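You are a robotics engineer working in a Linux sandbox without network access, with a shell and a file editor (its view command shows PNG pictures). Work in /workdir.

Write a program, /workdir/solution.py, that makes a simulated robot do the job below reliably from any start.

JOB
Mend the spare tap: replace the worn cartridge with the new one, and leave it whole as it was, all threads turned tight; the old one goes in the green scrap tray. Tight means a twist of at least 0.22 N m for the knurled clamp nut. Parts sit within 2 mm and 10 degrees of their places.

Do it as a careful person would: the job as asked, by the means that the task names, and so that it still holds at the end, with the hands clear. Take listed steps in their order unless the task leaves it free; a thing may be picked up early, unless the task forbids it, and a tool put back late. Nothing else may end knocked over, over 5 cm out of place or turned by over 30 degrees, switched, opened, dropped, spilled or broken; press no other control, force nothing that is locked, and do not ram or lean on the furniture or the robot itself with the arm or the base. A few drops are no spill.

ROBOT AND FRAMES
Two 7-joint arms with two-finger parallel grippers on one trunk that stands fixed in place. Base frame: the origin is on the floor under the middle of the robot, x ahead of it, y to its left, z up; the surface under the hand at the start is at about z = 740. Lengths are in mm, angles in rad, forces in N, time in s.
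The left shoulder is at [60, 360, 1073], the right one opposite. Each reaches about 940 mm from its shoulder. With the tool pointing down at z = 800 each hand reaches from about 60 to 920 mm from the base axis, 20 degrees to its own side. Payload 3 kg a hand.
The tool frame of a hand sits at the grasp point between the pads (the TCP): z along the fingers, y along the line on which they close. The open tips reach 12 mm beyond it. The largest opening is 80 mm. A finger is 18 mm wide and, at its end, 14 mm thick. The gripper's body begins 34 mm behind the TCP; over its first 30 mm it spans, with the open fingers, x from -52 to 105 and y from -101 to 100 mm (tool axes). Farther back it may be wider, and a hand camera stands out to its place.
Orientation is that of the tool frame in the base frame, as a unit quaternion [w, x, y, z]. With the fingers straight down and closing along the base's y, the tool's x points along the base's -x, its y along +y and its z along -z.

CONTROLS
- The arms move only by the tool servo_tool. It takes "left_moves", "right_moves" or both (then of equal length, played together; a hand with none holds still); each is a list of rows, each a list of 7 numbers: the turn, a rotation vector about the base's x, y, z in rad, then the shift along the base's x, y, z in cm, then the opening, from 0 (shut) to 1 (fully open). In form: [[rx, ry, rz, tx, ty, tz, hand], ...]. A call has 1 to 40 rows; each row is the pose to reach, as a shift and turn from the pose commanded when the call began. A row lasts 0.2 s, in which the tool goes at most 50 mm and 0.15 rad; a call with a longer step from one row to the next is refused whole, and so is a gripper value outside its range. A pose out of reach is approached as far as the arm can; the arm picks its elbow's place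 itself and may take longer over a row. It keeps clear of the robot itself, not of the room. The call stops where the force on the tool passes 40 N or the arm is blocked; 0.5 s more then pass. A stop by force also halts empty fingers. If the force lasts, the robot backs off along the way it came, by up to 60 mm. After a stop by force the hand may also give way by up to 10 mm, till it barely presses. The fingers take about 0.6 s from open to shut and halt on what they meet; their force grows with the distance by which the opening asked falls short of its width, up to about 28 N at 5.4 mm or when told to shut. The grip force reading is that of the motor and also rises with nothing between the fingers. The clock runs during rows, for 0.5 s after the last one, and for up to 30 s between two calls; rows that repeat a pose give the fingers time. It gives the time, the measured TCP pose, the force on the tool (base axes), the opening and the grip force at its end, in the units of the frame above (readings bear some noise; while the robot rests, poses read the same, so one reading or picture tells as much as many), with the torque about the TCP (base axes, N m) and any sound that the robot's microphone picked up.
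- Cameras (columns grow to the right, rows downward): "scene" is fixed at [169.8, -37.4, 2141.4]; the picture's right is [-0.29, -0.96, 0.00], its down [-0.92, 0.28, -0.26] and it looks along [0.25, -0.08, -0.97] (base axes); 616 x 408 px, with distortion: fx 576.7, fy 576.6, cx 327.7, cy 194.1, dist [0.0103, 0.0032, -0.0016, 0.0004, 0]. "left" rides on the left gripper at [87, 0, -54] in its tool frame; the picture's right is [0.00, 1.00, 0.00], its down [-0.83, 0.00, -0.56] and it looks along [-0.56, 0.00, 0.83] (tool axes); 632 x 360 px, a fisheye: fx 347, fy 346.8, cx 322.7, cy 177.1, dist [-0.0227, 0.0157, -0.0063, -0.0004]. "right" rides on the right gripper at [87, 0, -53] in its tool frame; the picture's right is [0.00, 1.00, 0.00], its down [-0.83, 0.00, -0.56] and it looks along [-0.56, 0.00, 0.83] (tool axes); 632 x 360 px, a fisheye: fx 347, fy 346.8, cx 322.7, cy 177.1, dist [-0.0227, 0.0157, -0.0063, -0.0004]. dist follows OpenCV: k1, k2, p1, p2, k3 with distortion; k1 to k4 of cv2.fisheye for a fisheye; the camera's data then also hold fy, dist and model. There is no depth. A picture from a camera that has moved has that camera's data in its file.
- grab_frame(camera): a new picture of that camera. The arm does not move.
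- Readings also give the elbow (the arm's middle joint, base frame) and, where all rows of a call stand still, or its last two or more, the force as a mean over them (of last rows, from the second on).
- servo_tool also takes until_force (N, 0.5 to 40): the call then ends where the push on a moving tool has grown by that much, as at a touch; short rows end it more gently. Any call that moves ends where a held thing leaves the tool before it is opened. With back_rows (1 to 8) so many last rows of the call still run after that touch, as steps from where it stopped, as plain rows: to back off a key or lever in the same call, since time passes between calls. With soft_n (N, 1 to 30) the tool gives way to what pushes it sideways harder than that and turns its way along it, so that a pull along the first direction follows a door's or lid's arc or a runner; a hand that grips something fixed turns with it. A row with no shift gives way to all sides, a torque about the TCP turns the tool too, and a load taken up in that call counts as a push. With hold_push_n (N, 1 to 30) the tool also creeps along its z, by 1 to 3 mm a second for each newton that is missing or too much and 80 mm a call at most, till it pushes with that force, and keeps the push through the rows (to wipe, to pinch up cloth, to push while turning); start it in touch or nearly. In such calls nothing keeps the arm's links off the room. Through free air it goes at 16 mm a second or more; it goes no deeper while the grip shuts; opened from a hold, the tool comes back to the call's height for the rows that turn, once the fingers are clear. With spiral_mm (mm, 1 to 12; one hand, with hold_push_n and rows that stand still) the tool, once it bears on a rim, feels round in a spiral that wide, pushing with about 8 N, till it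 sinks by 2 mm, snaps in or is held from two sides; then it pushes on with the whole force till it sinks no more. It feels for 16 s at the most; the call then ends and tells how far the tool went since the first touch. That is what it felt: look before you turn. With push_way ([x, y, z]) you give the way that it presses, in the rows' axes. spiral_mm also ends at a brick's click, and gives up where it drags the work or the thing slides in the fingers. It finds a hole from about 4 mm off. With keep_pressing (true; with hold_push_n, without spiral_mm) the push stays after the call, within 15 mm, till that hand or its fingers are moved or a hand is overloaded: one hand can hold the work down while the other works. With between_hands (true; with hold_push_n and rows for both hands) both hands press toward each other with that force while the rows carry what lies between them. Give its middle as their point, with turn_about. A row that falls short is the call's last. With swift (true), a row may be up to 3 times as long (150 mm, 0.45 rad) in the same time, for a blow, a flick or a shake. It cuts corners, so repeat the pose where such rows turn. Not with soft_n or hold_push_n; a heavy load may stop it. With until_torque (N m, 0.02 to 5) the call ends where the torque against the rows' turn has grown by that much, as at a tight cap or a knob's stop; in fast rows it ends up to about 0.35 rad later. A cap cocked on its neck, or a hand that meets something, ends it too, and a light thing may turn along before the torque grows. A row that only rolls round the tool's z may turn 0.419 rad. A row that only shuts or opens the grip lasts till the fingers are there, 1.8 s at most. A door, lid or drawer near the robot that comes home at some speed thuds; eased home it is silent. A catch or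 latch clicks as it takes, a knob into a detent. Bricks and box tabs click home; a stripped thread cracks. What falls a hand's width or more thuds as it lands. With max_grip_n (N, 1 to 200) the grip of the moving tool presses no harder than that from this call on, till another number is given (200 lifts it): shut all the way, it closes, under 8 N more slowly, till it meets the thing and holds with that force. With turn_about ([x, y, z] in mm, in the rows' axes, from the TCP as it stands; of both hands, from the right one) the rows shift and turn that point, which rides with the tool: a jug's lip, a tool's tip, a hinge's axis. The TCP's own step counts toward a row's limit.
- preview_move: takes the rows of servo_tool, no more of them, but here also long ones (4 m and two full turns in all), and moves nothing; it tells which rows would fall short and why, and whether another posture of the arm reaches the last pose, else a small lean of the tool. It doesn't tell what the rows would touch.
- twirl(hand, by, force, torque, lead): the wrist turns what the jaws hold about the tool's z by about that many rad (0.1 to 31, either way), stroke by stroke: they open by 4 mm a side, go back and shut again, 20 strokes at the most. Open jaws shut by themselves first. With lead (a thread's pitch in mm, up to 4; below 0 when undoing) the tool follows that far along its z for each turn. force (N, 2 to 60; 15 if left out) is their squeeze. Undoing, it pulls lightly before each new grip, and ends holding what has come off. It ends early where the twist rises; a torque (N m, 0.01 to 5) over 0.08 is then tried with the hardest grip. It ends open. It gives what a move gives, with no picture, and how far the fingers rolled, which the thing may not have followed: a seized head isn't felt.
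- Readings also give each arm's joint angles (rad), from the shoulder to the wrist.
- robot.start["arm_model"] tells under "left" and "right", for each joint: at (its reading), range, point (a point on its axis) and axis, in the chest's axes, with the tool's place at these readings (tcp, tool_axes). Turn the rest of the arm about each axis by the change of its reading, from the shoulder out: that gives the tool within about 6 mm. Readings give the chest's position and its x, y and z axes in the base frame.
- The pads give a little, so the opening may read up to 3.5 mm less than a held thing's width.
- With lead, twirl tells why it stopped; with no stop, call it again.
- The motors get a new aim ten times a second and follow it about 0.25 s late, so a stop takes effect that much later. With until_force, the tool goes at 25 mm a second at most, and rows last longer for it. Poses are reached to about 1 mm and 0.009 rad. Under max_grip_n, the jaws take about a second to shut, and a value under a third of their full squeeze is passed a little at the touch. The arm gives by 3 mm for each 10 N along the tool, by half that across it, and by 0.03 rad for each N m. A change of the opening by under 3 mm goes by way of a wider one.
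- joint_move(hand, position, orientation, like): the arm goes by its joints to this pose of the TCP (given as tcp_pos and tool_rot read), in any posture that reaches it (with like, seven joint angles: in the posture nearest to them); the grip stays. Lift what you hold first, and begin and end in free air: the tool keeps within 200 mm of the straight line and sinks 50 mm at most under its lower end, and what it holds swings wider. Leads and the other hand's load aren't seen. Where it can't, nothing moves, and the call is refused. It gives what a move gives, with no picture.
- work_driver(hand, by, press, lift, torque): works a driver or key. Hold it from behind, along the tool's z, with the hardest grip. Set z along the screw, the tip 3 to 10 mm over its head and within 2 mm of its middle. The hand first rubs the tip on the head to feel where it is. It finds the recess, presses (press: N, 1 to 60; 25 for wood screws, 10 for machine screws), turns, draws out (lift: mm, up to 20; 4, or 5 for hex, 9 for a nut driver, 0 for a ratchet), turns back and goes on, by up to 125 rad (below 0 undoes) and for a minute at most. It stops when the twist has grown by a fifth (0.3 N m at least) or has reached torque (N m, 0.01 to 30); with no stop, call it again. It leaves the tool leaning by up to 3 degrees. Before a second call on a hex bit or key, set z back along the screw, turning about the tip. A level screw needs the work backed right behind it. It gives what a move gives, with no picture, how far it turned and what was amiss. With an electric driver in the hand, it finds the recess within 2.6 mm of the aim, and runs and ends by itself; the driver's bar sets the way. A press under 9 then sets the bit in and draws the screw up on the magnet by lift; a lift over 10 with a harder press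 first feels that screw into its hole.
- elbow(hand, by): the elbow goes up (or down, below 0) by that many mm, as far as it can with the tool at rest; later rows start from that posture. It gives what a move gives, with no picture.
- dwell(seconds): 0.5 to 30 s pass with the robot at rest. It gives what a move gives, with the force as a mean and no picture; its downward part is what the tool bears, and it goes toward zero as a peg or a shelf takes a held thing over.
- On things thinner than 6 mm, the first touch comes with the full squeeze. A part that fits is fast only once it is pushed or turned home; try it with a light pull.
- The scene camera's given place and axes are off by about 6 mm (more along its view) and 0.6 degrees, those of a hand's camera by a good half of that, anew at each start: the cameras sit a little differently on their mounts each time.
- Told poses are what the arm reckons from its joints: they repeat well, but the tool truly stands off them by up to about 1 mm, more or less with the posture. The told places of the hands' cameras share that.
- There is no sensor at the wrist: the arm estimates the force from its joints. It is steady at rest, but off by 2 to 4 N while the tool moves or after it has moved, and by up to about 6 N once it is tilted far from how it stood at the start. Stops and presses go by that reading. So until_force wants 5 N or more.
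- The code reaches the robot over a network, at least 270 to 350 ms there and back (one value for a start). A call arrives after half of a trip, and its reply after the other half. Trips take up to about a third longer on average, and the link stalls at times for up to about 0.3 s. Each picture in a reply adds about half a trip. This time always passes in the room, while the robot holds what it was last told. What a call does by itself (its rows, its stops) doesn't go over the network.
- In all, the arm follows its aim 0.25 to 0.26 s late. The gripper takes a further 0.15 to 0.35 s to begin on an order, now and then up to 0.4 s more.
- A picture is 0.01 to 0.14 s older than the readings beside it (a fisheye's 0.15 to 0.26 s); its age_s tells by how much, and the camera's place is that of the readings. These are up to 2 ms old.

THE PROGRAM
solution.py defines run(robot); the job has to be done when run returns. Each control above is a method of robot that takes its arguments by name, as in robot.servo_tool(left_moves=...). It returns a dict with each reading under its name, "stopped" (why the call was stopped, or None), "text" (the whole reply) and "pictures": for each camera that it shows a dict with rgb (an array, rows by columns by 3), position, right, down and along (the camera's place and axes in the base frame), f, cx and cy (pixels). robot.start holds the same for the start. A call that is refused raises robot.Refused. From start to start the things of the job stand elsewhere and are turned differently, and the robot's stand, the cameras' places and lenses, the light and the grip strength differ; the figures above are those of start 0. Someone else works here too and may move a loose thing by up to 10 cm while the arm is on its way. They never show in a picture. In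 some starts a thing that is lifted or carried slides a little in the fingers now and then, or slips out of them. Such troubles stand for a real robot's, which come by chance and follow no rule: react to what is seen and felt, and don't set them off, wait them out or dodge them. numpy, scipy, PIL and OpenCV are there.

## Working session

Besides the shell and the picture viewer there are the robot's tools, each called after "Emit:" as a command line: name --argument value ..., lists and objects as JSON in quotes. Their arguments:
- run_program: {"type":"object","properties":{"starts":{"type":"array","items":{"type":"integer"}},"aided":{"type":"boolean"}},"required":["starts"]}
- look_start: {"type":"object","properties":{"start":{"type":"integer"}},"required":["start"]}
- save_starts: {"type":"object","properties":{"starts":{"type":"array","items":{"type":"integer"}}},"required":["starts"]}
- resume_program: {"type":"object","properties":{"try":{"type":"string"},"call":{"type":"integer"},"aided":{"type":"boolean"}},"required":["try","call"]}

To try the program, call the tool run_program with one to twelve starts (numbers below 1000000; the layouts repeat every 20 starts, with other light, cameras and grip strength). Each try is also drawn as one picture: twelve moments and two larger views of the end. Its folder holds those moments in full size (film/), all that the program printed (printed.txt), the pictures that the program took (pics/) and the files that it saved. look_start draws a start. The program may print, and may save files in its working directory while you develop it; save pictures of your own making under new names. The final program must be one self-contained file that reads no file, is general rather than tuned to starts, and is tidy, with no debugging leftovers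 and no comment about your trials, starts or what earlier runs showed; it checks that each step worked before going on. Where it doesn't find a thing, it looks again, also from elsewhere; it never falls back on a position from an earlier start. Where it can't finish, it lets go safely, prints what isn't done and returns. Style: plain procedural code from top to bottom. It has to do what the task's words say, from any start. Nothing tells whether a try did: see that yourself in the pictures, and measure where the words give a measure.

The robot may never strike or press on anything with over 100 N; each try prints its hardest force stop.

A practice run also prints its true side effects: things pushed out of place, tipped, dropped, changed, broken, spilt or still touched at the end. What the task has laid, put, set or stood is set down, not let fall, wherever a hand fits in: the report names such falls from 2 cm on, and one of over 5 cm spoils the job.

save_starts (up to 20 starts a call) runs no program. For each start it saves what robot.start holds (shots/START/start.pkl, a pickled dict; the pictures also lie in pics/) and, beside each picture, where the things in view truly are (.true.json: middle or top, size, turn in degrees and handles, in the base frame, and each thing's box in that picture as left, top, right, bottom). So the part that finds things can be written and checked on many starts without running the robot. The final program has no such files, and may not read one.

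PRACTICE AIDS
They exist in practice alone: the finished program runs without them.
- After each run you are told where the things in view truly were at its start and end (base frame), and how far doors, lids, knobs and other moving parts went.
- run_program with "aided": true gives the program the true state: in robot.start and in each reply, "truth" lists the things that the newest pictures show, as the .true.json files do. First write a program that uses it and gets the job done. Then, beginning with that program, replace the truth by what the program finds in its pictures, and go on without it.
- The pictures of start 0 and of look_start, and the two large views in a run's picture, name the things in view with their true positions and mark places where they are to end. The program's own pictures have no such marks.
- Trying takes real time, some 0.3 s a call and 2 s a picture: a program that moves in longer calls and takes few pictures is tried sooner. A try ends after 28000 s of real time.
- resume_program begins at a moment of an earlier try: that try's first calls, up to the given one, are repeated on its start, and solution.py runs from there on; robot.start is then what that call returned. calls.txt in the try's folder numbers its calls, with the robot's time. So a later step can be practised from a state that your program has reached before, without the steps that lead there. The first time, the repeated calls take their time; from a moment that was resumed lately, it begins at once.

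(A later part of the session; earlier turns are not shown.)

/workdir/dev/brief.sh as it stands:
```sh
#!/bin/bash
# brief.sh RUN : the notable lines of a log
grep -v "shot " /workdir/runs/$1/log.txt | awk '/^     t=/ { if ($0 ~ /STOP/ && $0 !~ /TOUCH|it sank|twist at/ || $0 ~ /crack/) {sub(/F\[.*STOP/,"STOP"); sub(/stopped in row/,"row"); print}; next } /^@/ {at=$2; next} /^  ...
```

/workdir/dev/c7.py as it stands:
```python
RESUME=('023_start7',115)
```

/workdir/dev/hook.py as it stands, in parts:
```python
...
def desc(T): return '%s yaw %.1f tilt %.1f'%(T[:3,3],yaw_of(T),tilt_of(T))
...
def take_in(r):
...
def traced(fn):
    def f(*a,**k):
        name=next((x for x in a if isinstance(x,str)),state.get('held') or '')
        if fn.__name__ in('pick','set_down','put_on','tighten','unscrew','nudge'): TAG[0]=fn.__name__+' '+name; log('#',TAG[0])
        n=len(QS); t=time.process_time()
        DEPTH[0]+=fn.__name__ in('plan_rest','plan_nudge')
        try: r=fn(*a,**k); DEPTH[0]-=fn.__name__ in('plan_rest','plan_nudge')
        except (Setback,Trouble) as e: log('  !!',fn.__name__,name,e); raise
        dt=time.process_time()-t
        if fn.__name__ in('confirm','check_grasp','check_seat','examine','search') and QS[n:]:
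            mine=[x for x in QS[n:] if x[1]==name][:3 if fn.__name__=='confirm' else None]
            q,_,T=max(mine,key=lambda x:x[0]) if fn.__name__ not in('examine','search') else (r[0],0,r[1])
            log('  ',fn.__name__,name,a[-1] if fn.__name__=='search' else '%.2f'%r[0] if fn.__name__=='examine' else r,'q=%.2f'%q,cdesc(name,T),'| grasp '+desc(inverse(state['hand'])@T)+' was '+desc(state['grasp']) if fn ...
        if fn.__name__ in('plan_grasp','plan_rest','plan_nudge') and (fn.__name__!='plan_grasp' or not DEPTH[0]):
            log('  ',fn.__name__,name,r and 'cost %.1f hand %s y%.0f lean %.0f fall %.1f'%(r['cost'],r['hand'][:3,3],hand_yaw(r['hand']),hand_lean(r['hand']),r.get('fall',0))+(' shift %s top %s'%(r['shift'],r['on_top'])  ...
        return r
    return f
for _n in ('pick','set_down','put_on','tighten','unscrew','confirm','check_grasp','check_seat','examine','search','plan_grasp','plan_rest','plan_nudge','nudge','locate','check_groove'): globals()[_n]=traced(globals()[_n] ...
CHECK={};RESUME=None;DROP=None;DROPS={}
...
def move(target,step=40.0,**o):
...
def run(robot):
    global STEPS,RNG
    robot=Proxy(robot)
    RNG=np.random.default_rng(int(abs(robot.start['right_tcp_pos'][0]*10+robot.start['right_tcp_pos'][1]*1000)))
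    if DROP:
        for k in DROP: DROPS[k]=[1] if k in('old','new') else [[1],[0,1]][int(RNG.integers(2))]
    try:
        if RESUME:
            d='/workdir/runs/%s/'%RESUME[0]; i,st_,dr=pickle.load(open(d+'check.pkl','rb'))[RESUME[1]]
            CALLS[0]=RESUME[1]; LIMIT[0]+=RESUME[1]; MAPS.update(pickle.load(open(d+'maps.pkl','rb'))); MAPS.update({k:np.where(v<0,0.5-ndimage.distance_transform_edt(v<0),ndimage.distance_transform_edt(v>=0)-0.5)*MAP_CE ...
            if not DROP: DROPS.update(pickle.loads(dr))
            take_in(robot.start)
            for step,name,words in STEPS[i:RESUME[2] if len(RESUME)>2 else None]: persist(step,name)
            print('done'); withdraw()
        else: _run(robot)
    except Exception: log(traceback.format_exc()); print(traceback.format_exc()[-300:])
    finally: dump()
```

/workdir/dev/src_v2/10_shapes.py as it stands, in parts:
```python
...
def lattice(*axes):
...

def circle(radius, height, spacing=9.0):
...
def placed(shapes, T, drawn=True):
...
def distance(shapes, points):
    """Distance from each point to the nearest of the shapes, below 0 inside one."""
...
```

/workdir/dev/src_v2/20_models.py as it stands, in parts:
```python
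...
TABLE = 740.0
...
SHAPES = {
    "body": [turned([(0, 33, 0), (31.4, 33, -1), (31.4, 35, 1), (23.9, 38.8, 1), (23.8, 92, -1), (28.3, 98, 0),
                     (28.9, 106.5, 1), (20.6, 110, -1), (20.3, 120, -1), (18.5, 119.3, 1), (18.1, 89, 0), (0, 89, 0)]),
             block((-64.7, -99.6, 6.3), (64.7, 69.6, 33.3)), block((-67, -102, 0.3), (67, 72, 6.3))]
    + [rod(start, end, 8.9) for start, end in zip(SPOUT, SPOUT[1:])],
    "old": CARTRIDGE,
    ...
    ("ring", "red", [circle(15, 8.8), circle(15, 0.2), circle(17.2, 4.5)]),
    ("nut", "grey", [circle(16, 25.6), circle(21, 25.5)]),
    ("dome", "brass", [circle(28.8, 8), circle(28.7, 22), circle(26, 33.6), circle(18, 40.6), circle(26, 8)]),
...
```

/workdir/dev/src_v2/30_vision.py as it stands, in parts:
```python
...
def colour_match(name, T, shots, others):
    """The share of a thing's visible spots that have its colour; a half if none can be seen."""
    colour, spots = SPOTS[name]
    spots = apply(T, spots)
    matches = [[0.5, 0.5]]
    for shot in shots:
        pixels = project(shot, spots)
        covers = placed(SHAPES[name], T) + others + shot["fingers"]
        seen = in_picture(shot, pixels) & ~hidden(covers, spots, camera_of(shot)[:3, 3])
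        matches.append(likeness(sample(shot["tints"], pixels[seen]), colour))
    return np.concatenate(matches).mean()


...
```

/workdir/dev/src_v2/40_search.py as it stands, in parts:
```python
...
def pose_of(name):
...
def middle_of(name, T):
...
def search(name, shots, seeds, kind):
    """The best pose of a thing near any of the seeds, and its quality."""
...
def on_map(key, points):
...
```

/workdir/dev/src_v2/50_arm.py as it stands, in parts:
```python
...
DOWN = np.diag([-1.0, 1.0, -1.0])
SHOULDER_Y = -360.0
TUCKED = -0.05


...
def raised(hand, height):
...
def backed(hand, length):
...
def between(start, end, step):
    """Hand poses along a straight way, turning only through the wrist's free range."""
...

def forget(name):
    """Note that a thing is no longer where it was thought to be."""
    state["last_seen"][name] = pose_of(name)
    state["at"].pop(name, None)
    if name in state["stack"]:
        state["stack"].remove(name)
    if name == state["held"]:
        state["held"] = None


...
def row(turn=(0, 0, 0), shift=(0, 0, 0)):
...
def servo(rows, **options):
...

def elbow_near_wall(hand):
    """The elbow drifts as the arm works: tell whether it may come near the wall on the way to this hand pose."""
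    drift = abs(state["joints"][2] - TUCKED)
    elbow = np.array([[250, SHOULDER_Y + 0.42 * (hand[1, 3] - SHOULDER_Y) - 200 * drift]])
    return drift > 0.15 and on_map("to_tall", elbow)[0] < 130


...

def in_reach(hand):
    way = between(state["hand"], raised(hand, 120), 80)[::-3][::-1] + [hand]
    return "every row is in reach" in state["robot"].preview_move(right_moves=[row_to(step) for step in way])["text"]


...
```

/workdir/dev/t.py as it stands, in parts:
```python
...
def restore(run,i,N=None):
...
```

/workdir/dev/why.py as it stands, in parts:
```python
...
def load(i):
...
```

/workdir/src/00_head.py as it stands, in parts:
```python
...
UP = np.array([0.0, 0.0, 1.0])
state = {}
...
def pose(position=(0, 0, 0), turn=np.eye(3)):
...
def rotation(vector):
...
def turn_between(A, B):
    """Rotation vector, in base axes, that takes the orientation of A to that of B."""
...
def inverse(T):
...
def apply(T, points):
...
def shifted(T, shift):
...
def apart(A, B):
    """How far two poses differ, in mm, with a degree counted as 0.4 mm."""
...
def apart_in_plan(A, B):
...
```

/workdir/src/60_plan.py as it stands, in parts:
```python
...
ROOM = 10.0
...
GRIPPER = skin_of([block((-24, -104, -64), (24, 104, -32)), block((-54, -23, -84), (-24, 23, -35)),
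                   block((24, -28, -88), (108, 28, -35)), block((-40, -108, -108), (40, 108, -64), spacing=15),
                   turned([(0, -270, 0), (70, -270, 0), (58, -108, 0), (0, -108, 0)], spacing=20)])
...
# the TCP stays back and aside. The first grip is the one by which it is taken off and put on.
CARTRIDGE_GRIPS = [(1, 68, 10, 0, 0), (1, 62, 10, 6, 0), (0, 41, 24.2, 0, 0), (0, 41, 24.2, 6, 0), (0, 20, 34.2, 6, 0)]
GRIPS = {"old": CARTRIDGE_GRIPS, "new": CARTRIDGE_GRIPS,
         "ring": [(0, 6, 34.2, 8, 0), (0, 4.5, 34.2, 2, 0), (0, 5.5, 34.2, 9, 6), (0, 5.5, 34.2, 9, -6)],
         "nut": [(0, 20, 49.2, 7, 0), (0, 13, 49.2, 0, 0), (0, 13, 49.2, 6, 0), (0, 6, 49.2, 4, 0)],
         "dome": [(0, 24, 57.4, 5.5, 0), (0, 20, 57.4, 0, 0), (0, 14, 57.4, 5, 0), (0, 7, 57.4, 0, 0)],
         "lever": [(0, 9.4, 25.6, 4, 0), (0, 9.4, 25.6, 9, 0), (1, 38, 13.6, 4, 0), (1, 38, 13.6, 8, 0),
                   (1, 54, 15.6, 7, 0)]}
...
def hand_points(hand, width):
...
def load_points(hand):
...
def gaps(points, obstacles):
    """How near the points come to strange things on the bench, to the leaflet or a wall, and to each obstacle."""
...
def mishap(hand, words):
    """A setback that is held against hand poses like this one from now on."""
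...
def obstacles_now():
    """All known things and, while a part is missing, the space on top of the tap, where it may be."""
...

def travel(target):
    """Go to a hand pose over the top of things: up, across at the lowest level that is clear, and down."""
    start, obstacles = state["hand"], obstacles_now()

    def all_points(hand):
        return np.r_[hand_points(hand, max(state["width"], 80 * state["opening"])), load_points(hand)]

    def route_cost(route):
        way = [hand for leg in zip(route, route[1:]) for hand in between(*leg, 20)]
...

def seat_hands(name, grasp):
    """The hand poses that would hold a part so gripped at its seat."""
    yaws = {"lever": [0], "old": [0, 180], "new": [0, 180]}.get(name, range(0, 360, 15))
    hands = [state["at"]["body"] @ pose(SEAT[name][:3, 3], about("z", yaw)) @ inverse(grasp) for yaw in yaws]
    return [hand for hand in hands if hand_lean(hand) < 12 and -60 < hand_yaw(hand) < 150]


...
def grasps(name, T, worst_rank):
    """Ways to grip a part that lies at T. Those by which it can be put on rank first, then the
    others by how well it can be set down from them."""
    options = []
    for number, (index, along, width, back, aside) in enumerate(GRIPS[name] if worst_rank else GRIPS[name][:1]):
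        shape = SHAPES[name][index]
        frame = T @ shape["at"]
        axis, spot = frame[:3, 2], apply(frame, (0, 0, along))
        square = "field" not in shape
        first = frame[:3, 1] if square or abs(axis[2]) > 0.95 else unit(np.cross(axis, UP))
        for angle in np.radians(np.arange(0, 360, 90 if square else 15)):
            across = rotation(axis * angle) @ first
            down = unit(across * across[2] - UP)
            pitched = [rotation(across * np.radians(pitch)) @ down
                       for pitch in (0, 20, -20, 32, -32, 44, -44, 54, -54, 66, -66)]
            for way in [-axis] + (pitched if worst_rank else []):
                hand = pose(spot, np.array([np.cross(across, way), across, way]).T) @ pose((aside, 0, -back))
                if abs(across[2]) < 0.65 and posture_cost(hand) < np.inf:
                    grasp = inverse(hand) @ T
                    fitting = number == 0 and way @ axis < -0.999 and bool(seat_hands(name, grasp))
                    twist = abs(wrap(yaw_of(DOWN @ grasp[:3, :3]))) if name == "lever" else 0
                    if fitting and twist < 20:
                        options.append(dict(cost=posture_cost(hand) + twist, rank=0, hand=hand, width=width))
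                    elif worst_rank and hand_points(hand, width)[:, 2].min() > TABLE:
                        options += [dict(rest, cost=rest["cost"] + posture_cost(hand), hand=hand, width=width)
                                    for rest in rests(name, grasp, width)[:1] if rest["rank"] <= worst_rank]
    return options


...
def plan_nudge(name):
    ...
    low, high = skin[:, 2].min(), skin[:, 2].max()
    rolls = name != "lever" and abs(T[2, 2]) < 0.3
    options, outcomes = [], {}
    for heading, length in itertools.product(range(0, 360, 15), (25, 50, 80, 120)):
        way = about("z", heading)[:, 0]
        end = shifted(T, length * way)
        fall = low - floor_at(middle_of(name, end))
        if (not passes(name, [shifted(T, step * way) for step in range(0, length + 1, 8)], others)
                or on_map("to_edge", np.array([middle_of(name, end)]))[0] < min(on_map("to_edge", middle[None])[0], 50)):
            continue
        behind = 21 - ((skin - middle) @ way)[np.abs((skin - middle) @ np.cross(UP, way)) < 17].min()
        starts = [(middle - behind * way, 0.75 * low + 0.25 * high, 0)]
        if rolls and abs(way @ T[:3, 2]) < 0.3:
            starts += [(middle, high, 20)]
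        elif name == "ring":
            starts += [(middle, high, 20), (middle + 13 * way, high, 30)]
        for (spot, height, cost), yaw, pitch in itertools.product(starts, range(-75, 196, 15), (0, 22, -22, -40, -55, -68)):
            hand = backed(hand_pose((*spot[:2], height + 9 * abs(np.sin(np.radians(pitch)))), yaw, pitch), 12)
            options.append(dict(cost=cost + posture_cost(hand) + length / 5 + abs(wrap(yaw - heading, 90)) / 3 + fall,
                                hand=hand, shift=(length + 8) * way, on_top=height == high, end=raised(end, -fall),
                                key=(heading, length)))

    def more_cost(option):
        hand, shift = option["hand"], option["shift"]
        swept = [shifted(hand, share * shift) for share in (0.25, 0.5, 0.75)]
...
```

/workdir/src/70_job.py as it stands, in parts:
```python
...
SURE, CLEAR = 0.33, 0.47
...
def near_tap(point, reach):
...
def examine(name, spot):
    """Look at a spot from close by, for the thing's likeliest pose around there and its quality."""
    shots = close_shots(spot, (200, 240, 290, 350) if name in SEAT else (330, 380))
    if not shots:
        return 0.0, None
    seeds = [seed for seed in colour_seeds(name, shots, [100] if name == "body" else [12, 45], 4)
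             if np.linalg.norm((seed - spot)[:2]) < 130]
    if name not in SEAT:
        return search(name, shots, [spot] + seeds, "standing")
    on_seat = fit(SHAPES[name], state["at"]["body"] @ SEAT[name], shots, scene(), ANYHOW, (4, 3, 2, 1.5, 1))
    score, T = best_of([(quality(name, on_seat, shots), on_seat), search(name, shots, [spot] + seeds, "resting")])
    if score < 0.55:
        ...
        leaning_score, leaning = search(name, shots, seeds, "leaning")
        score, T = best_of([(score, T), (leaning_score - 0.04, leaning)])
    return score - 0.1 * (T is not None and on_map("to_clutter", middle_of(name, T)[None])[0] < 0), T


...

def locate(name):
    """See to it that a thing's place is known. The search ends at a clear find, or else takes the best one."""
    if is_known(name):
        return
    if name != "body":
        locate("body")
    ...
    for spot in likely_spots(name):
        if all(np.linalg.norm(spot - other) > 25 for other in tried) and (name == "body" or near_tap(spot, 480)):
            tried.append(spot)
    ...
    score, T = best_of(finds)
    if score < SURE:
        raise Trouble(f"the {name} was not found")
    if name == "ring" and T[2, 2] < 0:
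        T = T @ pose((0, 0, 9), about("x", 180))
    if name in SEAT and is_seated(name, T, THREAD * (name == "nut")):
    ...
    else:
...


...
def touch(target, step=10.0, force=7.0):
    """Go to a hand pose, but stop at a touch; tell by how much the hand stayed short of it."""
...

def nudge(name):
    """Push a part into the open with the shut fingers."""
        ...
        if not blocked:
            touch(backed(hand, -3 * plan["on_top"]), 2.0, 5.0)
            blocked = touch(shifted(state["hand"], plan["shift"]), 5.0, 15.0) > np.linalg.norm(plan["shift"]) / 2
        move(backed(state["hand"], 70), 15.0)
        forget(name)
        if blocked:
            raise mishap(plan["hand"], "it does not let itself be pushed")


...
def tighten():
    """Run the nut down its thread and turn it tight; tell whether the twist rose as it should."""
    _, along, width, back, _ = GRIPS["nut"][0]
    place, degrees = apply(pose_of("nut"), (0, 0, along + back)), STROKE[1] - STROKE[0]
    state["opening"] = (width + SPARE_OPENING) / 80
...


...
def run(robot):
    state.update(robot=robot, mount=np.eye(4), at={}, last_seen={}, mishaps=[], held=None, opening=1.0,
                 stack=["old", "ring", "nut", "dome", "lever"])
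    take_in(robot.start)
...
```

```bash
cd /workdir; python3 - <<'E'
p='src/50_arm.py'; s=open(p).read()
s=s.replace('''SHOULDER_Y = -360.0
TUCKED = -0.05
''','''ELBOW_ROOM = 140.0
''')
old=s[s.index('def elbow_near_wall'):s.index('def in_reach')]
new='''def arm_axes(joints):
    """A point on each joint's axis, the axes' directions and the hand's pose, at these joint angles."""
    model, T, points, axes = state["arm"], state["chest"], [], []
    for angle, point, axis in zip(joints - model["at"], np.array(model["point"]), np.array(model["axis"])):
        points.append(apply(T, point))
        axes.append(T[:3, :3] @ axis)
        turn = rotation(angle * axis)
        T = T @ pose(point - turn @ point, turn)
    return np.array(points), np.array(axes), T @ pose(model["tcp"], np.transpose(model["tool_axes"]))


def follow(joints, hand):
    """The joint angles at a hand pose near by; the arm goes there by turning its joints the least."""
    for _ in range(4):
        points, axes, now = arm_axes(joints)
        slopes = np.c_[np.cross(axes, now[:3, 3] - points) / 300, axes].T
        joints = joints + np.linalg.pinv(slopes, 1e-3) @ np.r_[(hand - now)[:3, 3] / 300, turn_between(now, hand)]
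    return joints


def elbow_room(joints, route):
    """How far the elbow stays from the wall while the hand goes along a route."""
    sides = []
    for hand in along(route, 40):
        joints = follow(joints, hand)
        sides.append(arm_axes(joints)[0][3, 1])
    return on_map("to_tall", np.array([[250, min(sides)]]))[0]


def swing_elbow(route):
    """Swing the elbow to where it stays off the wall along a route. The hand may sink by 50 mm meanwhile."""
    def merit(joints):
        return min(elbow_room(joints, route), ELBOW_ROOM + 20) - 5 * np.abs(joints - state["joints"]).max()

    like = max((follow(state["joints"] + turn * np.array([1, 0, -1, 0, 0, 0, 0]), state["hand"])
                for turn in np.arange(-1, 1.1, 0.25)), key=merit)
    x, y, z, w = Rotation.from_matrix(state["hand"][:3, :3]).as_quat().tolist()
    try:
        take_in(state["robot"].joint_move(hand="right", position=state["hand"][:3, 3].tolist(),
                                          orientation=[w, x, y, z], like=like.tolist()))
    except state["robot"].Refused:
        print("The elbow cannot be swung in here.")


'''
s=s.replace(old,new)
s=s.replace('''def forget(name):''','''def along(route, step):
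    return [hand for leg in zip(route, route[1:]) for hand in between(*leg, step)]


def forget(name):''')
open(p,'w').write(s)

p='src/60_plan.py'; s=open(p).read()
old=s[s.index('def travel(target)'):s.index('def seat_hands')]
new='''def moving_points(hand):
    return np.r_[hand_points(hand, max(state["width"], 80 * state["opening"])), load_points(hand)]


def level_for(hands, height):
    """How high the hand has to be, at these attitudes, to pass that far over the bench."""
    return TABLE + height + max(hand[2, 3] - moving_points(hand)[:, 2].min() for hand in hands)


def plan_route(start, target, height):
    """A way over the top of things: up, across at the lowest level above this height that is clear, and down."""
    if apart_in_plan(start, target) < 8:
        return [start, target]
    obstacles, turning_place = obstacles_now(), state["turning_place"]
    base, least = max(start[2, 3], target[2, 3], level_for([start, target], height)), np.inf
    for level, detour in lattice(base + np.array([0, 20, 45, 75, 110, 150]), [0, 1]):
        cost = (level - base) / 15 + 3 * detour
        if cost < least:
            stops = [(start[:2, 3], start), *[(turning_place, start), (turning_place, target)] * int(detour),
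                     (target[:2, 3], target)]
            across = [pose((*place, level), hand[:3, :3]) for place, hand in stops]
            short = ROOM - np.min([gaps(moving_points(hand), obstacles) for hand in along(across, 20)], axis=0)
            cost += np.sum(np.maximum(short, 0) ** 2)
            if cost < least:
                least, route = cost, [start, *across, target]
    return route


def travel(target):
    """Go to a hand pose, clear of all things and with the elbow clear of the wall."""
    route = plan_route(state["hand"], target, 220 if state["mishaps"] or "body" not in state["at"] else 90)
    if len(route) > 2 and elbow_room(state["joints"], route) < ELBOW_ROOM:
        move(raised(state["hand"], max(0.0, level_for(route[:1], 240) - state["hand"][2, 3])), 30.0)
        route = plan_route(state["hand"], target, 220)
        swing_elbow(route)
    for before, hand in zip(route, route[1:]):
        if apart(before, hand) > 0.5 and move(hand, 30.0 if state["held"] else 45.0):
            move(before, 20.0)
            raise mishap(target, "the arm was stopped on its way")


'''
s=s.replace(old,new)
s=s.replace('''(0, 41, 24.2, 0, 0), (0, 41, 24.2, 6, 0), (0, 20, 34.2, 6, 0)]''','''(0, 47, 24.2, 0, 0), (0, 47, 24.2, 6, 0), (0, 20, 34.2, 6, 0)]''')
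s=s.replace('''                    elif worst_rank and hand_points(hand, width)[:, 2].min() > TABLE:
''','''                    elif (worst_rank and hand_points(hand, width)[:, 2].min() > TABLE
                          and distance(SHAPES[name], apply(inverse(T), hand_points(hand, width)[len(GRIPPER):])).min() > -1.5):
''')
s=s.replace("for number, (index, along, width, back, aside) in","for number, (index, height, width, back, aside) in").replace("apply(frame, (0, 0, along))","apply(frame, (0, 0, height))")
s=s.replace('''        starts = [(middle - behind * way, 0.75 * low + 0.25 * high, 0)]
        if rolls and abs(way @ T[:3, 2]) < 0.3:
            starts += [(middle, high, 20)]
        elif name == "ring":
            starts += [(middle, high, 20), (middle + 13 * way, high, 30)]
''','''        starts = [(middle - behind * way, 0.75 * low + 0.25 * high, 0)]
        if rolls and abs(way @ T[:3, 2]) < 0.3:
            starts += [(apply(T, (0, 0, min(15, SHAPES[name][0]["high"][2] / 2))), high, 20)]
        elif name == "ring":
            starts += [(middle, high, 20), (middle + 13 * way, high, 30)]
''')
open(p,'w').write(s)

p='src/20_models.py'; s=open(p).read()
s=s.replace('''[circle(16, 25.6), circle(21, 25.5)]''','''[circle(16, 25.6), circle(21, 25.5), circle(24.7, 8), circle(24.7, 17), circle(16, 21.9)]''')
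open(p,'w').write(s)
p='src/30_vision.py'; s=open(p).read()
s=s.replace('''    spots = apply(T, spots)
    matches''','''    spots = apply(T, spots)
    if name == "nut":  # it mirrors the wood, but for where it faces up
        spots = spots[distance(placed(SHAPES[name], T), spots + 2 * UP) > 1.3]
    matches''')
open(p,'w').write(s)
p='src/70_job.py'; s=open(p).read()
s=s.replace('''            touch(backed(hand, -3 * plan["on_top"]), 2.0, 5.0)
            blocked = touch(shifted(state["hand"], plan["shift"]), 5.0, 15.0) > np.linalg.norm(plan["shift"]) / 2
''','''            touch(hand, 2.0, 5.0)
            blocked = push(plan["shift"], plan["on_top"])
''')
s=s.replace('''def nudge(name):''','''def push(shift, pressing):
    """Shift the hand slowly, pressing down or not; tell whether it was held up."""
    if not pressing:
        return touch(shifted(state["hand"], shift), 5.0, 15.0) > np.linalg.norm(shift) / 2
    rows = [row()] * 5 + [row(shift=share * shift) for share in np.linspace(0, 1, int(np.linalg.norm(shift) / 6) + 1)]
    return bool(servo(rows, hold_push_n=4, push_way=[0, 0, -1]))


def nudge(name):''')
s=s.replace('''        if blocked:
            raise mishap(plan["hand"], "it does not let itself be pushed")
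''','''        locate(name)
        if blocked or np.linalg.norm(middle_of(name, pose_of(name)) - middle_of(name, before)) < 6:
            raise mishap(plan["hand"], "it does not let itself be pushed")
''')
s=s.replace('''    return score - 0.1 * (T is not None and on_map("to_clutter", middle_of(name, T)[None])[0] < 0), T
''','''    middle = spot if T is None else middle_of(name, T)
    return score - 0.1 * (on_map("to_clutter", middle) < 0) - 0.3 * (on_map("to_tall", middle) < 0), T
''')
s=s.replace('''(name == "body" or near_tap(spot, 480)):''','''(name == "body" or near_tap(spot, 480)) and on_map("to_tall", spot) > -10:''')
s=s.replace('''    if score < SURE:
        forget(name)
        locate(name)
        return False''','''    if score < SURE - 0.06 * (apart(before, T) < 4):
        forget(name)
        locate(name)
        return False''')
s=s.replace("    _, along, width, back, _ = GRIPS","    _, height, width, back, _ = GRIPS").replace("(0, 0, along + back)","(0, 0, height + back)")
s=s.replace('''                 stack=["old", "ring", "nut", "dome", "lever"])''','''                 stack=["old", "ring", "nut", "dome", "lever"], arm=robot.start["arm_model"]["right"],
                 chest=pose(robot.start["chest position"], np.transpose(robot.start["chest axes"])))''')
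open(p,'w').write(s)
p='dev/hook.py'; s=open(p).read()
s=s.replace("state['robot']=robot\n","state['robot']=robot; state.setdefault('arm',pickle.load(open('/workdir/shots/0/start.pkl','rb'))['arm_model']['right']); state.setdefault('chest',pose((0,0,1073)))\n")
s=s.replace("'plan_nudge','nudge','locate',","'plan_nudge','nudge','swing_elbow','locate',").replace("'unscrew','nudge')","'unscrew','nudge','swing_elbow')")
open(p,'w').write(s)
E
sed -i 's/on_map("to_edge", np.array(\[middle_of(name, end)\]))\[0\] < min(on_map("to_edge", middle\[None\])\[0\], 50)/on_map("to_edge", middle_of(name, end)) < min(on_map("to_edge", middle), 50)/; s/on_map("to_tall", np.array(\[\[250, min(sides)\]\]))\[0\]/on_map("to_tall", np.array([250, min(sides)]))/' src/60_plan.py src/50_arm.py
grep -n "along" src/30_vision.py src/10_shapes.py src/7* | head; python3 - <<'E'
exec(open('/workdir/dev/t.py').read())
s=pickle.load(open('/workdir/shots/0/start.pkl','rb')); print([k for k in s if 'chest' in k])
N=restore('023_start8',17); print(on_map('to_tall',np.array([250,-429.])),state['at']['body'][:3,3])
state['at'].pop('nut',None); sh=[N[16]['shot'],N[17]['shot']]
q,T=search('nut',sh,[np.array([396,-359,752.])],'resting'); print(q,desc(T),colour_match('nut',T,sh,[]))
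N=restore('025_start7',75); print(on_map('to_tall',np.array([250,-429.])),state['at']['body'][:3,3]); state['at'].pop('nut',None)
for ii in ((48,49),(75,),(76,77),(81,82),(83,84),(93,94)):
    sh=[N[i]['shot'] for i in ii]; q,T=search('nut',sh,[np.array([416,-194,752.]) if ii[0]<90 else np.array([682,-230,760.])],'resting'); print(ii,round(q,2),desc(T),on_map('to_tall',T[:3,3]))
E
```

```text
src/30_vision.py:11:    axes = np.array([picture["right"], picture["down"], picture["along"]], float).T
src/30_vision.py:59:    along = normals[:, ::-1] * [1, -1]
src/30_vision.py:61:    edges = sum(sample(shot["edges"], spots + side * along[:, None]) for side in (-1.5, 0, 1.5)) / 3
src/30_vision.py:115:    freedom is how far they may be off: shifts along and turns about the axes. With
src/10_shapes.py:124:    for along in range(3):
src/10_shapes.py:125:        a, b = (along + 1) % 3, (along + 2) % 3
src/10_shapes.py:130:                length = bounds[1, along] - bounds[0, along]
['chest position', 'chest axes']Traceback (most recent call last):
  File "<stdin>", line 3, in <module>
  File "/workdir/src/40_search.py", line 191, in on_map
    return sample(state[key], ((points[..., :2] - MAP_CORNER) / MAP_CELL)[..., ::-1])
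  File "/workdir/src/30_vision.py", line 43, in sample
    return np.stack(layers, axis=-1).reshape(*pixels.shape[:-1], *image.shape[2:])
           ~~~~~~~~~~~~~~~~~~~~~~~~~~~~~~~~~^^^^^^^^^^^^^^^^^^^^^^^^^^^^^^^^^^^^^^
TypeError: reshape() takes exactly 1 argument (0 given)
```

```bash
cd /workdir; sed -i 's/\.reshape(\*pixels.shape\[:-1\], \*image.shape\[2:\])/.reshape(pixels.shape[:-1] + image.shape[2:])/' src/30_vision.py; sed -i 's/def along(route/def poses_along(route/; s/in along(/in poses_along(/' src/50_arm.py src/60_plan.py; python3 - <<'E'
exec(open('/workdir/dev/t.py').read())
N=restore('023_start8',17); print(on_map('to_tall',np.array([250,-429.])),state['at']['body'][:3,3])
state['at'].pop('nut',None); sh=[N[16]['shot'],N[17]['shot']]
q,T=search('nut',sh,[np.array([396,-359,752.])],'resting'); print(q,desc(T),colour_match('nut',T,sh,[]))
N=restore('025_start7',75); print(on_map('to_tall',np.array([250,-429.])),state['at']['body'][:3,3]); state['at'].pop('nut',None)
for ii in ((48,49),(75,),(76,77),(81,82),(83,84),(93,94)):
    sh=[N[i]['shot'] for i in ii]; q,T=search('nut',sh,[np.array([416,-194,752.]) if ii[0]<90 else np.array([682,-230,760.])],'resting'); print(ii,round(q,2),desc(T),on_map('to_tall',T[:3,3]))
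E
echo "RESUME=('023_start8',87)" > dev/c7.py; dev/build.sh dev/hook.py dev/c7.py
```

```text
115.0 [ 459.08 -186.35  739.7 ]
0.6159189167219048 [ 395.34 -358.95  765.52] yaw -92.7 tilt 179.0 0.9375
111.0 [ 509.01 -186.28  739.7 ]
(48, 49) 0.57 [ 428.11 -195.1   764.35] yaw 171.2 tilt 90.2 215.40539899908873
(75,) 0.59 [ 427.62 -195.46  765.91] yaw 171.3 tilt 89.9 215.82102732494522
(76, 77) 0.58 [ 427.38 -194.88  765.06] yaw 172.7 tilt 91.4 216.15837968288614
(81, 82) 0.57 [ 427.47 -195.09  764.78] yaw 172.4 tilt 90.9 216.038032265826
(83, 84) 0.62 [ 427.67 -194.97  763.08] yaw 170.9 tilt 88.5 215.85704378500748
(93, 94) 0.28 [ 691.05 -219.08  772.24] yaw -121.0 tilt 87.9 -43.99485763976095
1768 solution.py
```

Emit:
resume_program --try "023_start8" --call 87 --aided true

```text
start 8: the program ran to its end; ended at 1354 s after 667 calls; force stops 0; side effects: tp lever on the floor; tp worn was dropped, not set down; tp cartridge was dropped, not set down; tp nut was dropped, not set down; tp dome was dropped, not set down; tp lever was dropped, not set down; picture: runs/026_start8/film.png
truly, at the start (base frame, mm): new cartridge middle [559.0, 41.0, 779.0], turned -13.0 degrees; spare tap lever middle [426.0, -187.0, 902.0], turned -90.0 degrees; brass dome middle [460.0, -187.0, 869.0], turned -90.0 degrees; green scrap tray top [415.0, -22.0, 744.0], turned -90.0 degrees; blue jet middle [425.0, 158.0, 757.0], turned -90.0 degrees; blue jet middle [385.0, 158.0, 757.0], turned -90.0 degrees; green scrap tray middle [415.0, -22.0, 754.0], turned -90.0 degrees; white jet middle [425.0, 203.0, 757.0], turned -90.0 degrees; white jet middle [385.0, 203.0, 757.0], turned -90.0 degrees; knurled hub nut middle [515.0, 128.0, 749.0], turned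 -90.0 degrees; jet holder middle [405.0, 203.0, 747.0], turned -90.0 degrees; tap leaflet middle [675.0, -239.0, 888.0], turned -79.0 degrees; white jet middle [425.0, 248.0, 757.0], turned -90.0 degrees; white jet middle [385.0, 248.0, 757.0], turned -90.0 degrees; salt strainer middle [515.0, 198.0, 756.0], turned -90.0 degrees; spare tap body middle [460.0, -225.0, 808.0], turned -90.0 degrees
truly, at the end (base frame, mm): new cartridge middle [459.0, -187.0, 868.0], turned 90.0 degrees; spare tap lever middle [-45.0, -299.0, 10.0], turned 56.0 degrees; knurled clamp nut middle [459.0, -187.0, 863.0], turned -39.0 degrees; brass dome middle [459.0, -187.0, 869.0], turned 65.0 degrees; worn cartridge middle [419.0, -32.0, 761.0], turned -178.0 degrees; green scrap tray top [418.0, -28.0, 744.0], turned -90.0 degrees; tap leaflet middle [680.0, -254.0, 888.0], turned -79.0 degrees; spare tap body middle [459.0, -225.0, 808.0], turned -90.0 degrees; green scrap tray middle [418.0, -28.0, 754.0], turned -90.0 degrees
ring: it slipped out of the fingers
old: it slipped out of the fingers
new: it slipped out of the fingers
ring: there was no room to grip it
dome: it slipped out of the fingers
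dome: it slid in the fingers
lever: it slipped out of the fingers
  locate(name)
    ~~~~~~^^^^^^
  File "solution.py", line 1707, in f
    try: r=fn(*a,**k); DEPTH[0]-=fn.__name__ in('plan_rest','plan_nudge')
           ~~^^^^^^^^
  File "solution.py", line 1251, in locate
    raise Trouble(f"the {name} was not found")
<run_path>.Trouble: the lever was not found
```

```bash
cd /workdir; dev/brief.sh 026_start8 175 | grep -v "plan_grasp.*None" | sed '/Traceback/,$d' | head -70; grep -c swing_elbow runs/026_start8/log.txt
```

```text
 examine nut 0.63 q=0.63 c=[ 395.4 -358.9 752.6] yaw -32.9 tilt 179.2 TRUE nut(c=[396, -359, 753] yaw 9 tilt 180) 1.4s
 plan_grasp nut cost 3006.2 hand [ 394. -359.2 763.3] y15 lean 20 fall 0 0.9s
 confirm nut False q=0.36 c=[ 392.6 -360.3 752.6] yaw -25 tilt 179.2 TRUE nut(c=[396, -359, 753] yaw 9 tilt 180) 
 plan_grasp nut cost 2047.5 hand [ 389.9 -359.2 762.4] y158 lean 44 fall 6.4 0.4s
 examine nut 0.63 q=0.63 c=[393.2 69.7 762.4] yaw 30 tilt 89.2 TRUE nut(c=[394, 70, 765] yaw -59 tilt 90) 1.4s
 confirm nut False q=0.63 c=[393.2 69.7 762.4] yaw 30 tilt 89.3 TRUE nut(c=[394, 70, 765] yaw -59 tilt 90) 1.5s
 plan_grasp nut cost 1025.3 hand [402.8 76.7 767.4] y24 lean 46 fall 0 0.2s
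 examine nut 0.68 q=0.68 c=[ 394.2 -349.6 751.3] yaw 0 tilt 0.5 TRUE nut(c=[394, -350, 753] yaw 17 tilt 0) 1.3s
 confirm nut False q=0.68 c=[ 394.2 -349.6 751.3] yaw 0 tilt 0.5 TRUE nut(c=[394, -350, 753] yaw 17 tilt 0) 1.3s
 ** DROP ring at [ 478.6 -107.1 936.1] (@324)
 !! set_down ring it slipped out of the fingers (@324)
 examine ring 0.74 q=0.74 c=[536.5 -61.3 742.8] yaw -102.3 tilt 179 TRUE ring(c=[537, -61, 744] yaw 168 tilt 0) 1.2s
 ** DROP old at [429.3 -77. 958.6] (@340)
 !! set_down old it slipped out of the fingers (@340)
 examine old 0.37 q=0.37 c=[418.9 -31.9 759.1] yaw 89 tilt 91.7 TRUE old(c=[419, -32, 761] yaw -178 tilt 90) 5.7s
 examine old 0.16 q=0.16 c=[ 464.7 -165.3 828.4] yaw 71.7 tilt 137.4 TRUE old(c=[419, -32, 761] yaw -178 tilt 90) 5.8s
 examine old 0.17 q=0.17 c=[573.6 154.7 776.6] yaw -172.2 tilt 174.1 TRUE old(c=[419, -32, 761] yaw -178 tilt 90) 6.2s
 ** DROP new at [ 479.5 -139.1 960.1] (@368)
 !! put_on new it slipped out of the fingers (@368)
 examine new 0.52 q=0.52 c=[531.3 -57.5 754.9] yaw 91.6 tilt 93.6 TRUE new(c=[531, -57, 757] yaw -162 tilt 90) 6.6s
 plan_grasp new cost 1036.3 hand [528.1 -48. 760.1] y-71 lean 20 fall 0 0.1s
 confirm new False q=0.45 c=[530.1 -56.9 754.9] yaw 61.9 tilt 93.6 TRUE new(c=[531, -57, 757] yaw -162 tilt 90) 
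 plan_grasp new cost 1036.3 hand [526.9 -47.4 760.1] y-71 lean 20 fall 0 0.1s
 examine new 0.60 q=0.60 c=[528.6 52.7 776. ] yaw 33.6 tilt 0.7 TRUE new(c=[530, 53, 779] yaw 31 tilt 0) 1.4s
 confirm new False q=07 c=[518.1 31.3 778.7] yaw -158.3 tilt 0 TRUE new(c=[530, 53, 779] yaw 31 tilt 0) 1.5s
 examine ring 0.73 q=0.73 c=[564.5 -51.3 742.7] yaw -0 tilt 1.7 TRUE ring(c=[564, -52, 744] yaw 167 tilt 0) 1.3s
 confirm ring False q=0.72 c=[564.5 -51.3 742.7] yaw -78 tilt 177.7 TRUE ring(c=[564, -52, 744] yaw 167 tilt 0) 1.3s
 examine ring 0.77 q=0.77 c=[545.7 -71.9 743.5] yaw 0 tilt 0.9 TRUE ring(c=[546, -73, 744] yaw 161 tilt 0) 1.2s
 !! pick ring there was no room to grip it (@435)
 t=757 [ 459.6 -185.9 880.6] y145 t0 STOP row 1: the held thing left the tool 
 ** DROP dome at [ 470.8 -212.2 951.3] (@530)
 !! put_on dome it slipped out of the fingers (@530)
 examine dome 0.21 q=0.21 c=[ 460.2 -184.8 865.1] yaw -0.2 tilt 6.6 TRUE dome(c=[557, -391, 761] yaw 177 tilt 180) 6.8s
 examine dome 0.18 q=0.18 c=[ 460.6 -184.2 863.7] yaw 0 tilt 6.3 TRUE dome(c=[557, -391, 761] yaw 177 tilt 180) 3.1s
 examine dome 0.40 q=0.40 c=[604.2 275.4 761.5] yaw -0 tilt 2 TRUE dome(c=[557, -391, 761] yaw 177 tilt 180) 6.1s
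 examine dome 0.63 q=0.63 c=[ 557.1 -390.4 759.1] yaw 61.9 tilt 179.7 TRUE dome(c=[557, -391, 761] yaw 177 tilt 180) 2s
 plan_grasp dome cost 2018.9 hand [ 557.2 -390.4 773.6] y-15 lean 32 fall 0 0.9s
 examine dome 0.57 q=0.57 c=[523.2 38.8 767. ] yaw -110.2 tilt 89.3 TRUE dome(c=[525, 38, 769] yaw -20 tilt 90) 1.8s
 confirm dome False q=0.57 c=[523.2 38.8 767. ] yaw -110.1 tilt 89.3 TRUE dome(c=[525, 38, 769] yaw -20 tilt 90) 1.8s
 plan_grasp dome cost 1026.6 hand [525.2 44.2 771.6] y70 lean 20 fall 0 0.2s
 check_grasp dome False q=0.47 c=[519.8 34.8 804.9] yaw -110 tilt 2 TRUE dome(c=[520, 34, 803] yaw 45 tilt 16) 
 !! set_down dome it slid in the fingers (@623)
 ** DROP lever at [ 459. -185.8 936. ] (@674)
 !! put_on lever it slipped out of the fingers (@674)
 examine lever 0.14 q=0.14 c=[ 388. -178. 782.3] yaw -17.4 tilt 166.9 TRUE lever(c=[-45, -299, 10] yaw 56 tilt 135) 15.6s
 examine lever 0.13 q=0.13 c=[ 395.3 -168. 788. ] yaw 93.5 tilt 5.7 TRUE lever(c=[-45, -299, 10] yaw 56 tilt 135) 7.6s
 examine lever 0.12 q=0.12 c=[517.7 156. 751.3] yaw 97.1 tilt 175.8 TRUE lever(c=[-45, -299, 10] yaw 56 tilt 135) 18.4s
 examine lever 0.10 q=0.10 c=[588.6 157.1 755.9] yaw -87.1 tilt 132.2 TRUE lever(c=[-45, -299, 10] yaw 56 tilt 135) 17.3s
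 examine lever 0.12 q=0.12 c=[510.8 157.5 749.9] yaw 6.1 tilt 168.7 TRUE lever(c=[-45, -299, 10] yaw 56 tilt 135) 18.2s
 examine lever -07 q=-07 c=[596.2 -94.2 750.5] yaw -88.4 tilt 86.7 TRUE lever(c=[-45, -299, 10] yaw 56 tilt 135) 13.9s
 examine lever -06 q=-06 c=[ 638.6 -317.2 770.6] yaw 76.4 tilt 130.5 TRUE lever(c=[-45, -299, 10] yaw 56 tilt 135) 14.7s
 examine lever 0.24 q=0.24 c=[ 623.2 -269.6 756.8] yaw -74 tilt 130.5 TRUE lever(c=[-45, -299, 10] yaw 56 tilt 135) 15.9s
 !! locate lever the lever was not found (@686)
8
```

View /workdir/runs/026_start8/film.png

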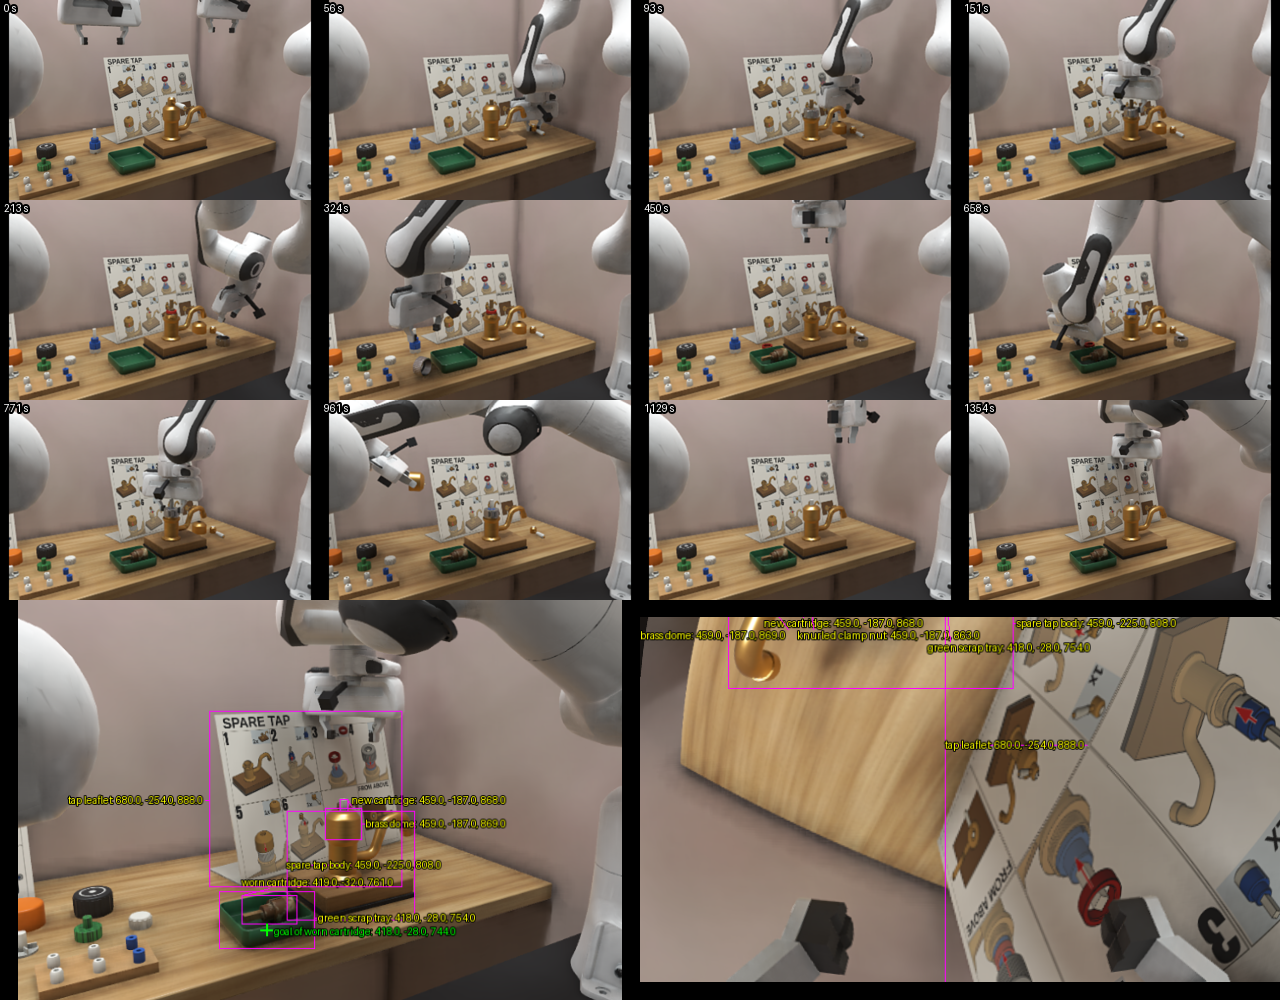

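```bash
cd /workdir; python3 - <<'E'
import pickle
N=pickle.load(open('runs/026_start8/data.pkl','rb')); last={}
for i,n in enumerate(N):
    for k in('leaflet','tray','body'):
        t=n['truth'].get(k)
        if t and last.get(k)!=t['centre']: print(i,n['tag'],k,t['centre']); last[k]=t['centre']
E
L=runs/026_start8/log.txt; grep -B6 -A10 "t=757" $L | sed 's/ q\[.*\] el/ el/' | cut -c1-150; grep -A2 -B1 swing_elbow $L | grep t= | sed 's/F\[.*q\[/q[/' | cut -c1-110 | head -8
```

```text
0  leaflet [675.0, -239.0, 888.0]
0  tray [415.0, -22.0, 754.0]
0  body [460.0, -225.0, 808.0]
6 set_down nut tray [418.0, -30.0, 754.0]
21 set_down old tray [418.0, -28.0, 754.0]
47 nudge ring leaflet [679.0, -254.0, 888.0]
50 pick ring leaflet [680.0, -254.0, 888.0]
57 tighten  body [459.0, -225.0, 808.0]
     t=743 [ 459.2 -185.9  881. ] y145 t0 F[-1.0, -1.0, 1.1] Tz0.07 w63.7 el=-324  
     t=746 [ 459.5 -185.5  881.2] y145 t0 F[0.6, 2.0, 1.1] Tz0.04 w50.0 el=-324  
     t=748 [ 459.5 -185.5  880.3] y-55 t1 F[1.7, 2.6, 2.8] Tz0.04 w50.0 el=-323  
     t=751 [ 459.5 -185.4  880.3] y-55 t1 F[0.0, -0.6, 1.1] Tz0.04 w63.2 el=-323  
     t=753 [ 459.6 -186.1  879. ] y145 t1 F[0.2, -0.4, 3.3] Tz-0.04 w63.2 el=-325  
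     t=755 [ 459.6 -186.1  880.6] y145 t0 F[0.2, -1.1, 3.0] Tz-0.07 w63.2 el=-324  
     t=757 [ 459.6 -185.9  880.6] y145 t0 F[1.5, 1.9, 2.2] Tz0.01 w49.7 el=-324 STOP stopped in row 1: the held thing left the tool 
     t=760 [ 459.5 -185.5  879.7] y-55 t0 F[1.1, 2.8, 3.4] Tz0.10 w49.7 el=-324  
     t=762 [ 459.1 -186.1  879.3] y-55 t0 F[0.4, 0.2, 1.4] Tz0.04 w63.5 el=-324  
     t=764 [ 459.3 -186.3  878.5] y145 t0 F[1.2, 0.0, 2.6] Tz0.02 w63.5 el=-325  
     t=766 [ 459.3 -186.2  879.7] y145 t0 F[0.7, 0.1, 2.3] Tz0.05 w63.5 el=-326  
     t=768 [ 459.7 -185.7  879.7] y145 t0 F[0.8, 0.1, 3.0] Tz0.05 w49.5 el=-324  
     t=771 [ 459.7 -185.5  878.9] y-55 t0 F[0.2, -0.9, 5.0] Tz0.07 w49.5 el=-323  
     t=773 [ 459.3 -185.6  877.8] y-55 t0 F[0.3, -0.5, 2.1] Tz0.07 w63.5 el=-324  
     t=776 [ 459.1 -186.5  878.3] y145 t0 F[-0.3, 0.5, 2.5] Tz0.10 w63.5 el=-326  
     t=777 [ 459.6 -185.5  878.2] y145 t0 F[-0.6, 0.9, 2.4] Tz0.07 w63.5 el=-325  
     t=779 [ 459.5 -185.7  878.2] y145 t0 F[-0.5, 0.9, 2.4] Tz0.07 w49.9 el=-325  
     t=203 [ 329.5 -216.8  992.9] y-45 t0 q[-0.1 -0.8  0.6  2.9  0.5  1.   0.9] el=-292  
     t=204 [ 329.2 -216.9  992.9] y-45 t0 q[ 0.2 -0.7  0.3  2.9  0.3  0.9  1.1] el=-363  
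     t=207 [ 379.3 -362.5  992.6] y15 t20 q[-0.6 -1.   0.8  3.   1.   0.9 -1. ] el=-179  
     t=581 [ 529.    53.8 1048.9] y35 t1 q[-1.5 -0.5  2.   1.8  0.5  1.2 -0.2] el=-173  
     t=582 [ 529.    53.9 1048.6] y35 t1 q[-1.4 -0.6  1.9  1.8  0.5  1.2 -0.2] el=-157  
     t=585 [ 458.1 -185.6 1049.7] y91 t0 q[-0.5 -0.5  0.8  2.5  0.4  1.1 -1.5] el=-264  
     t=701 [ 459.1 -185.8  992.4] y30 t0 q[ 0.8 -0.2 -0.4  2.5 -0.1  0.8 -0. ] el=-383  
     t=703 [ 458.8 -185.9  992. ] y30 t0 q[ 0.1 -0.2  0.3  2.5  0.1  0.8 -0.2] el=-335  
```

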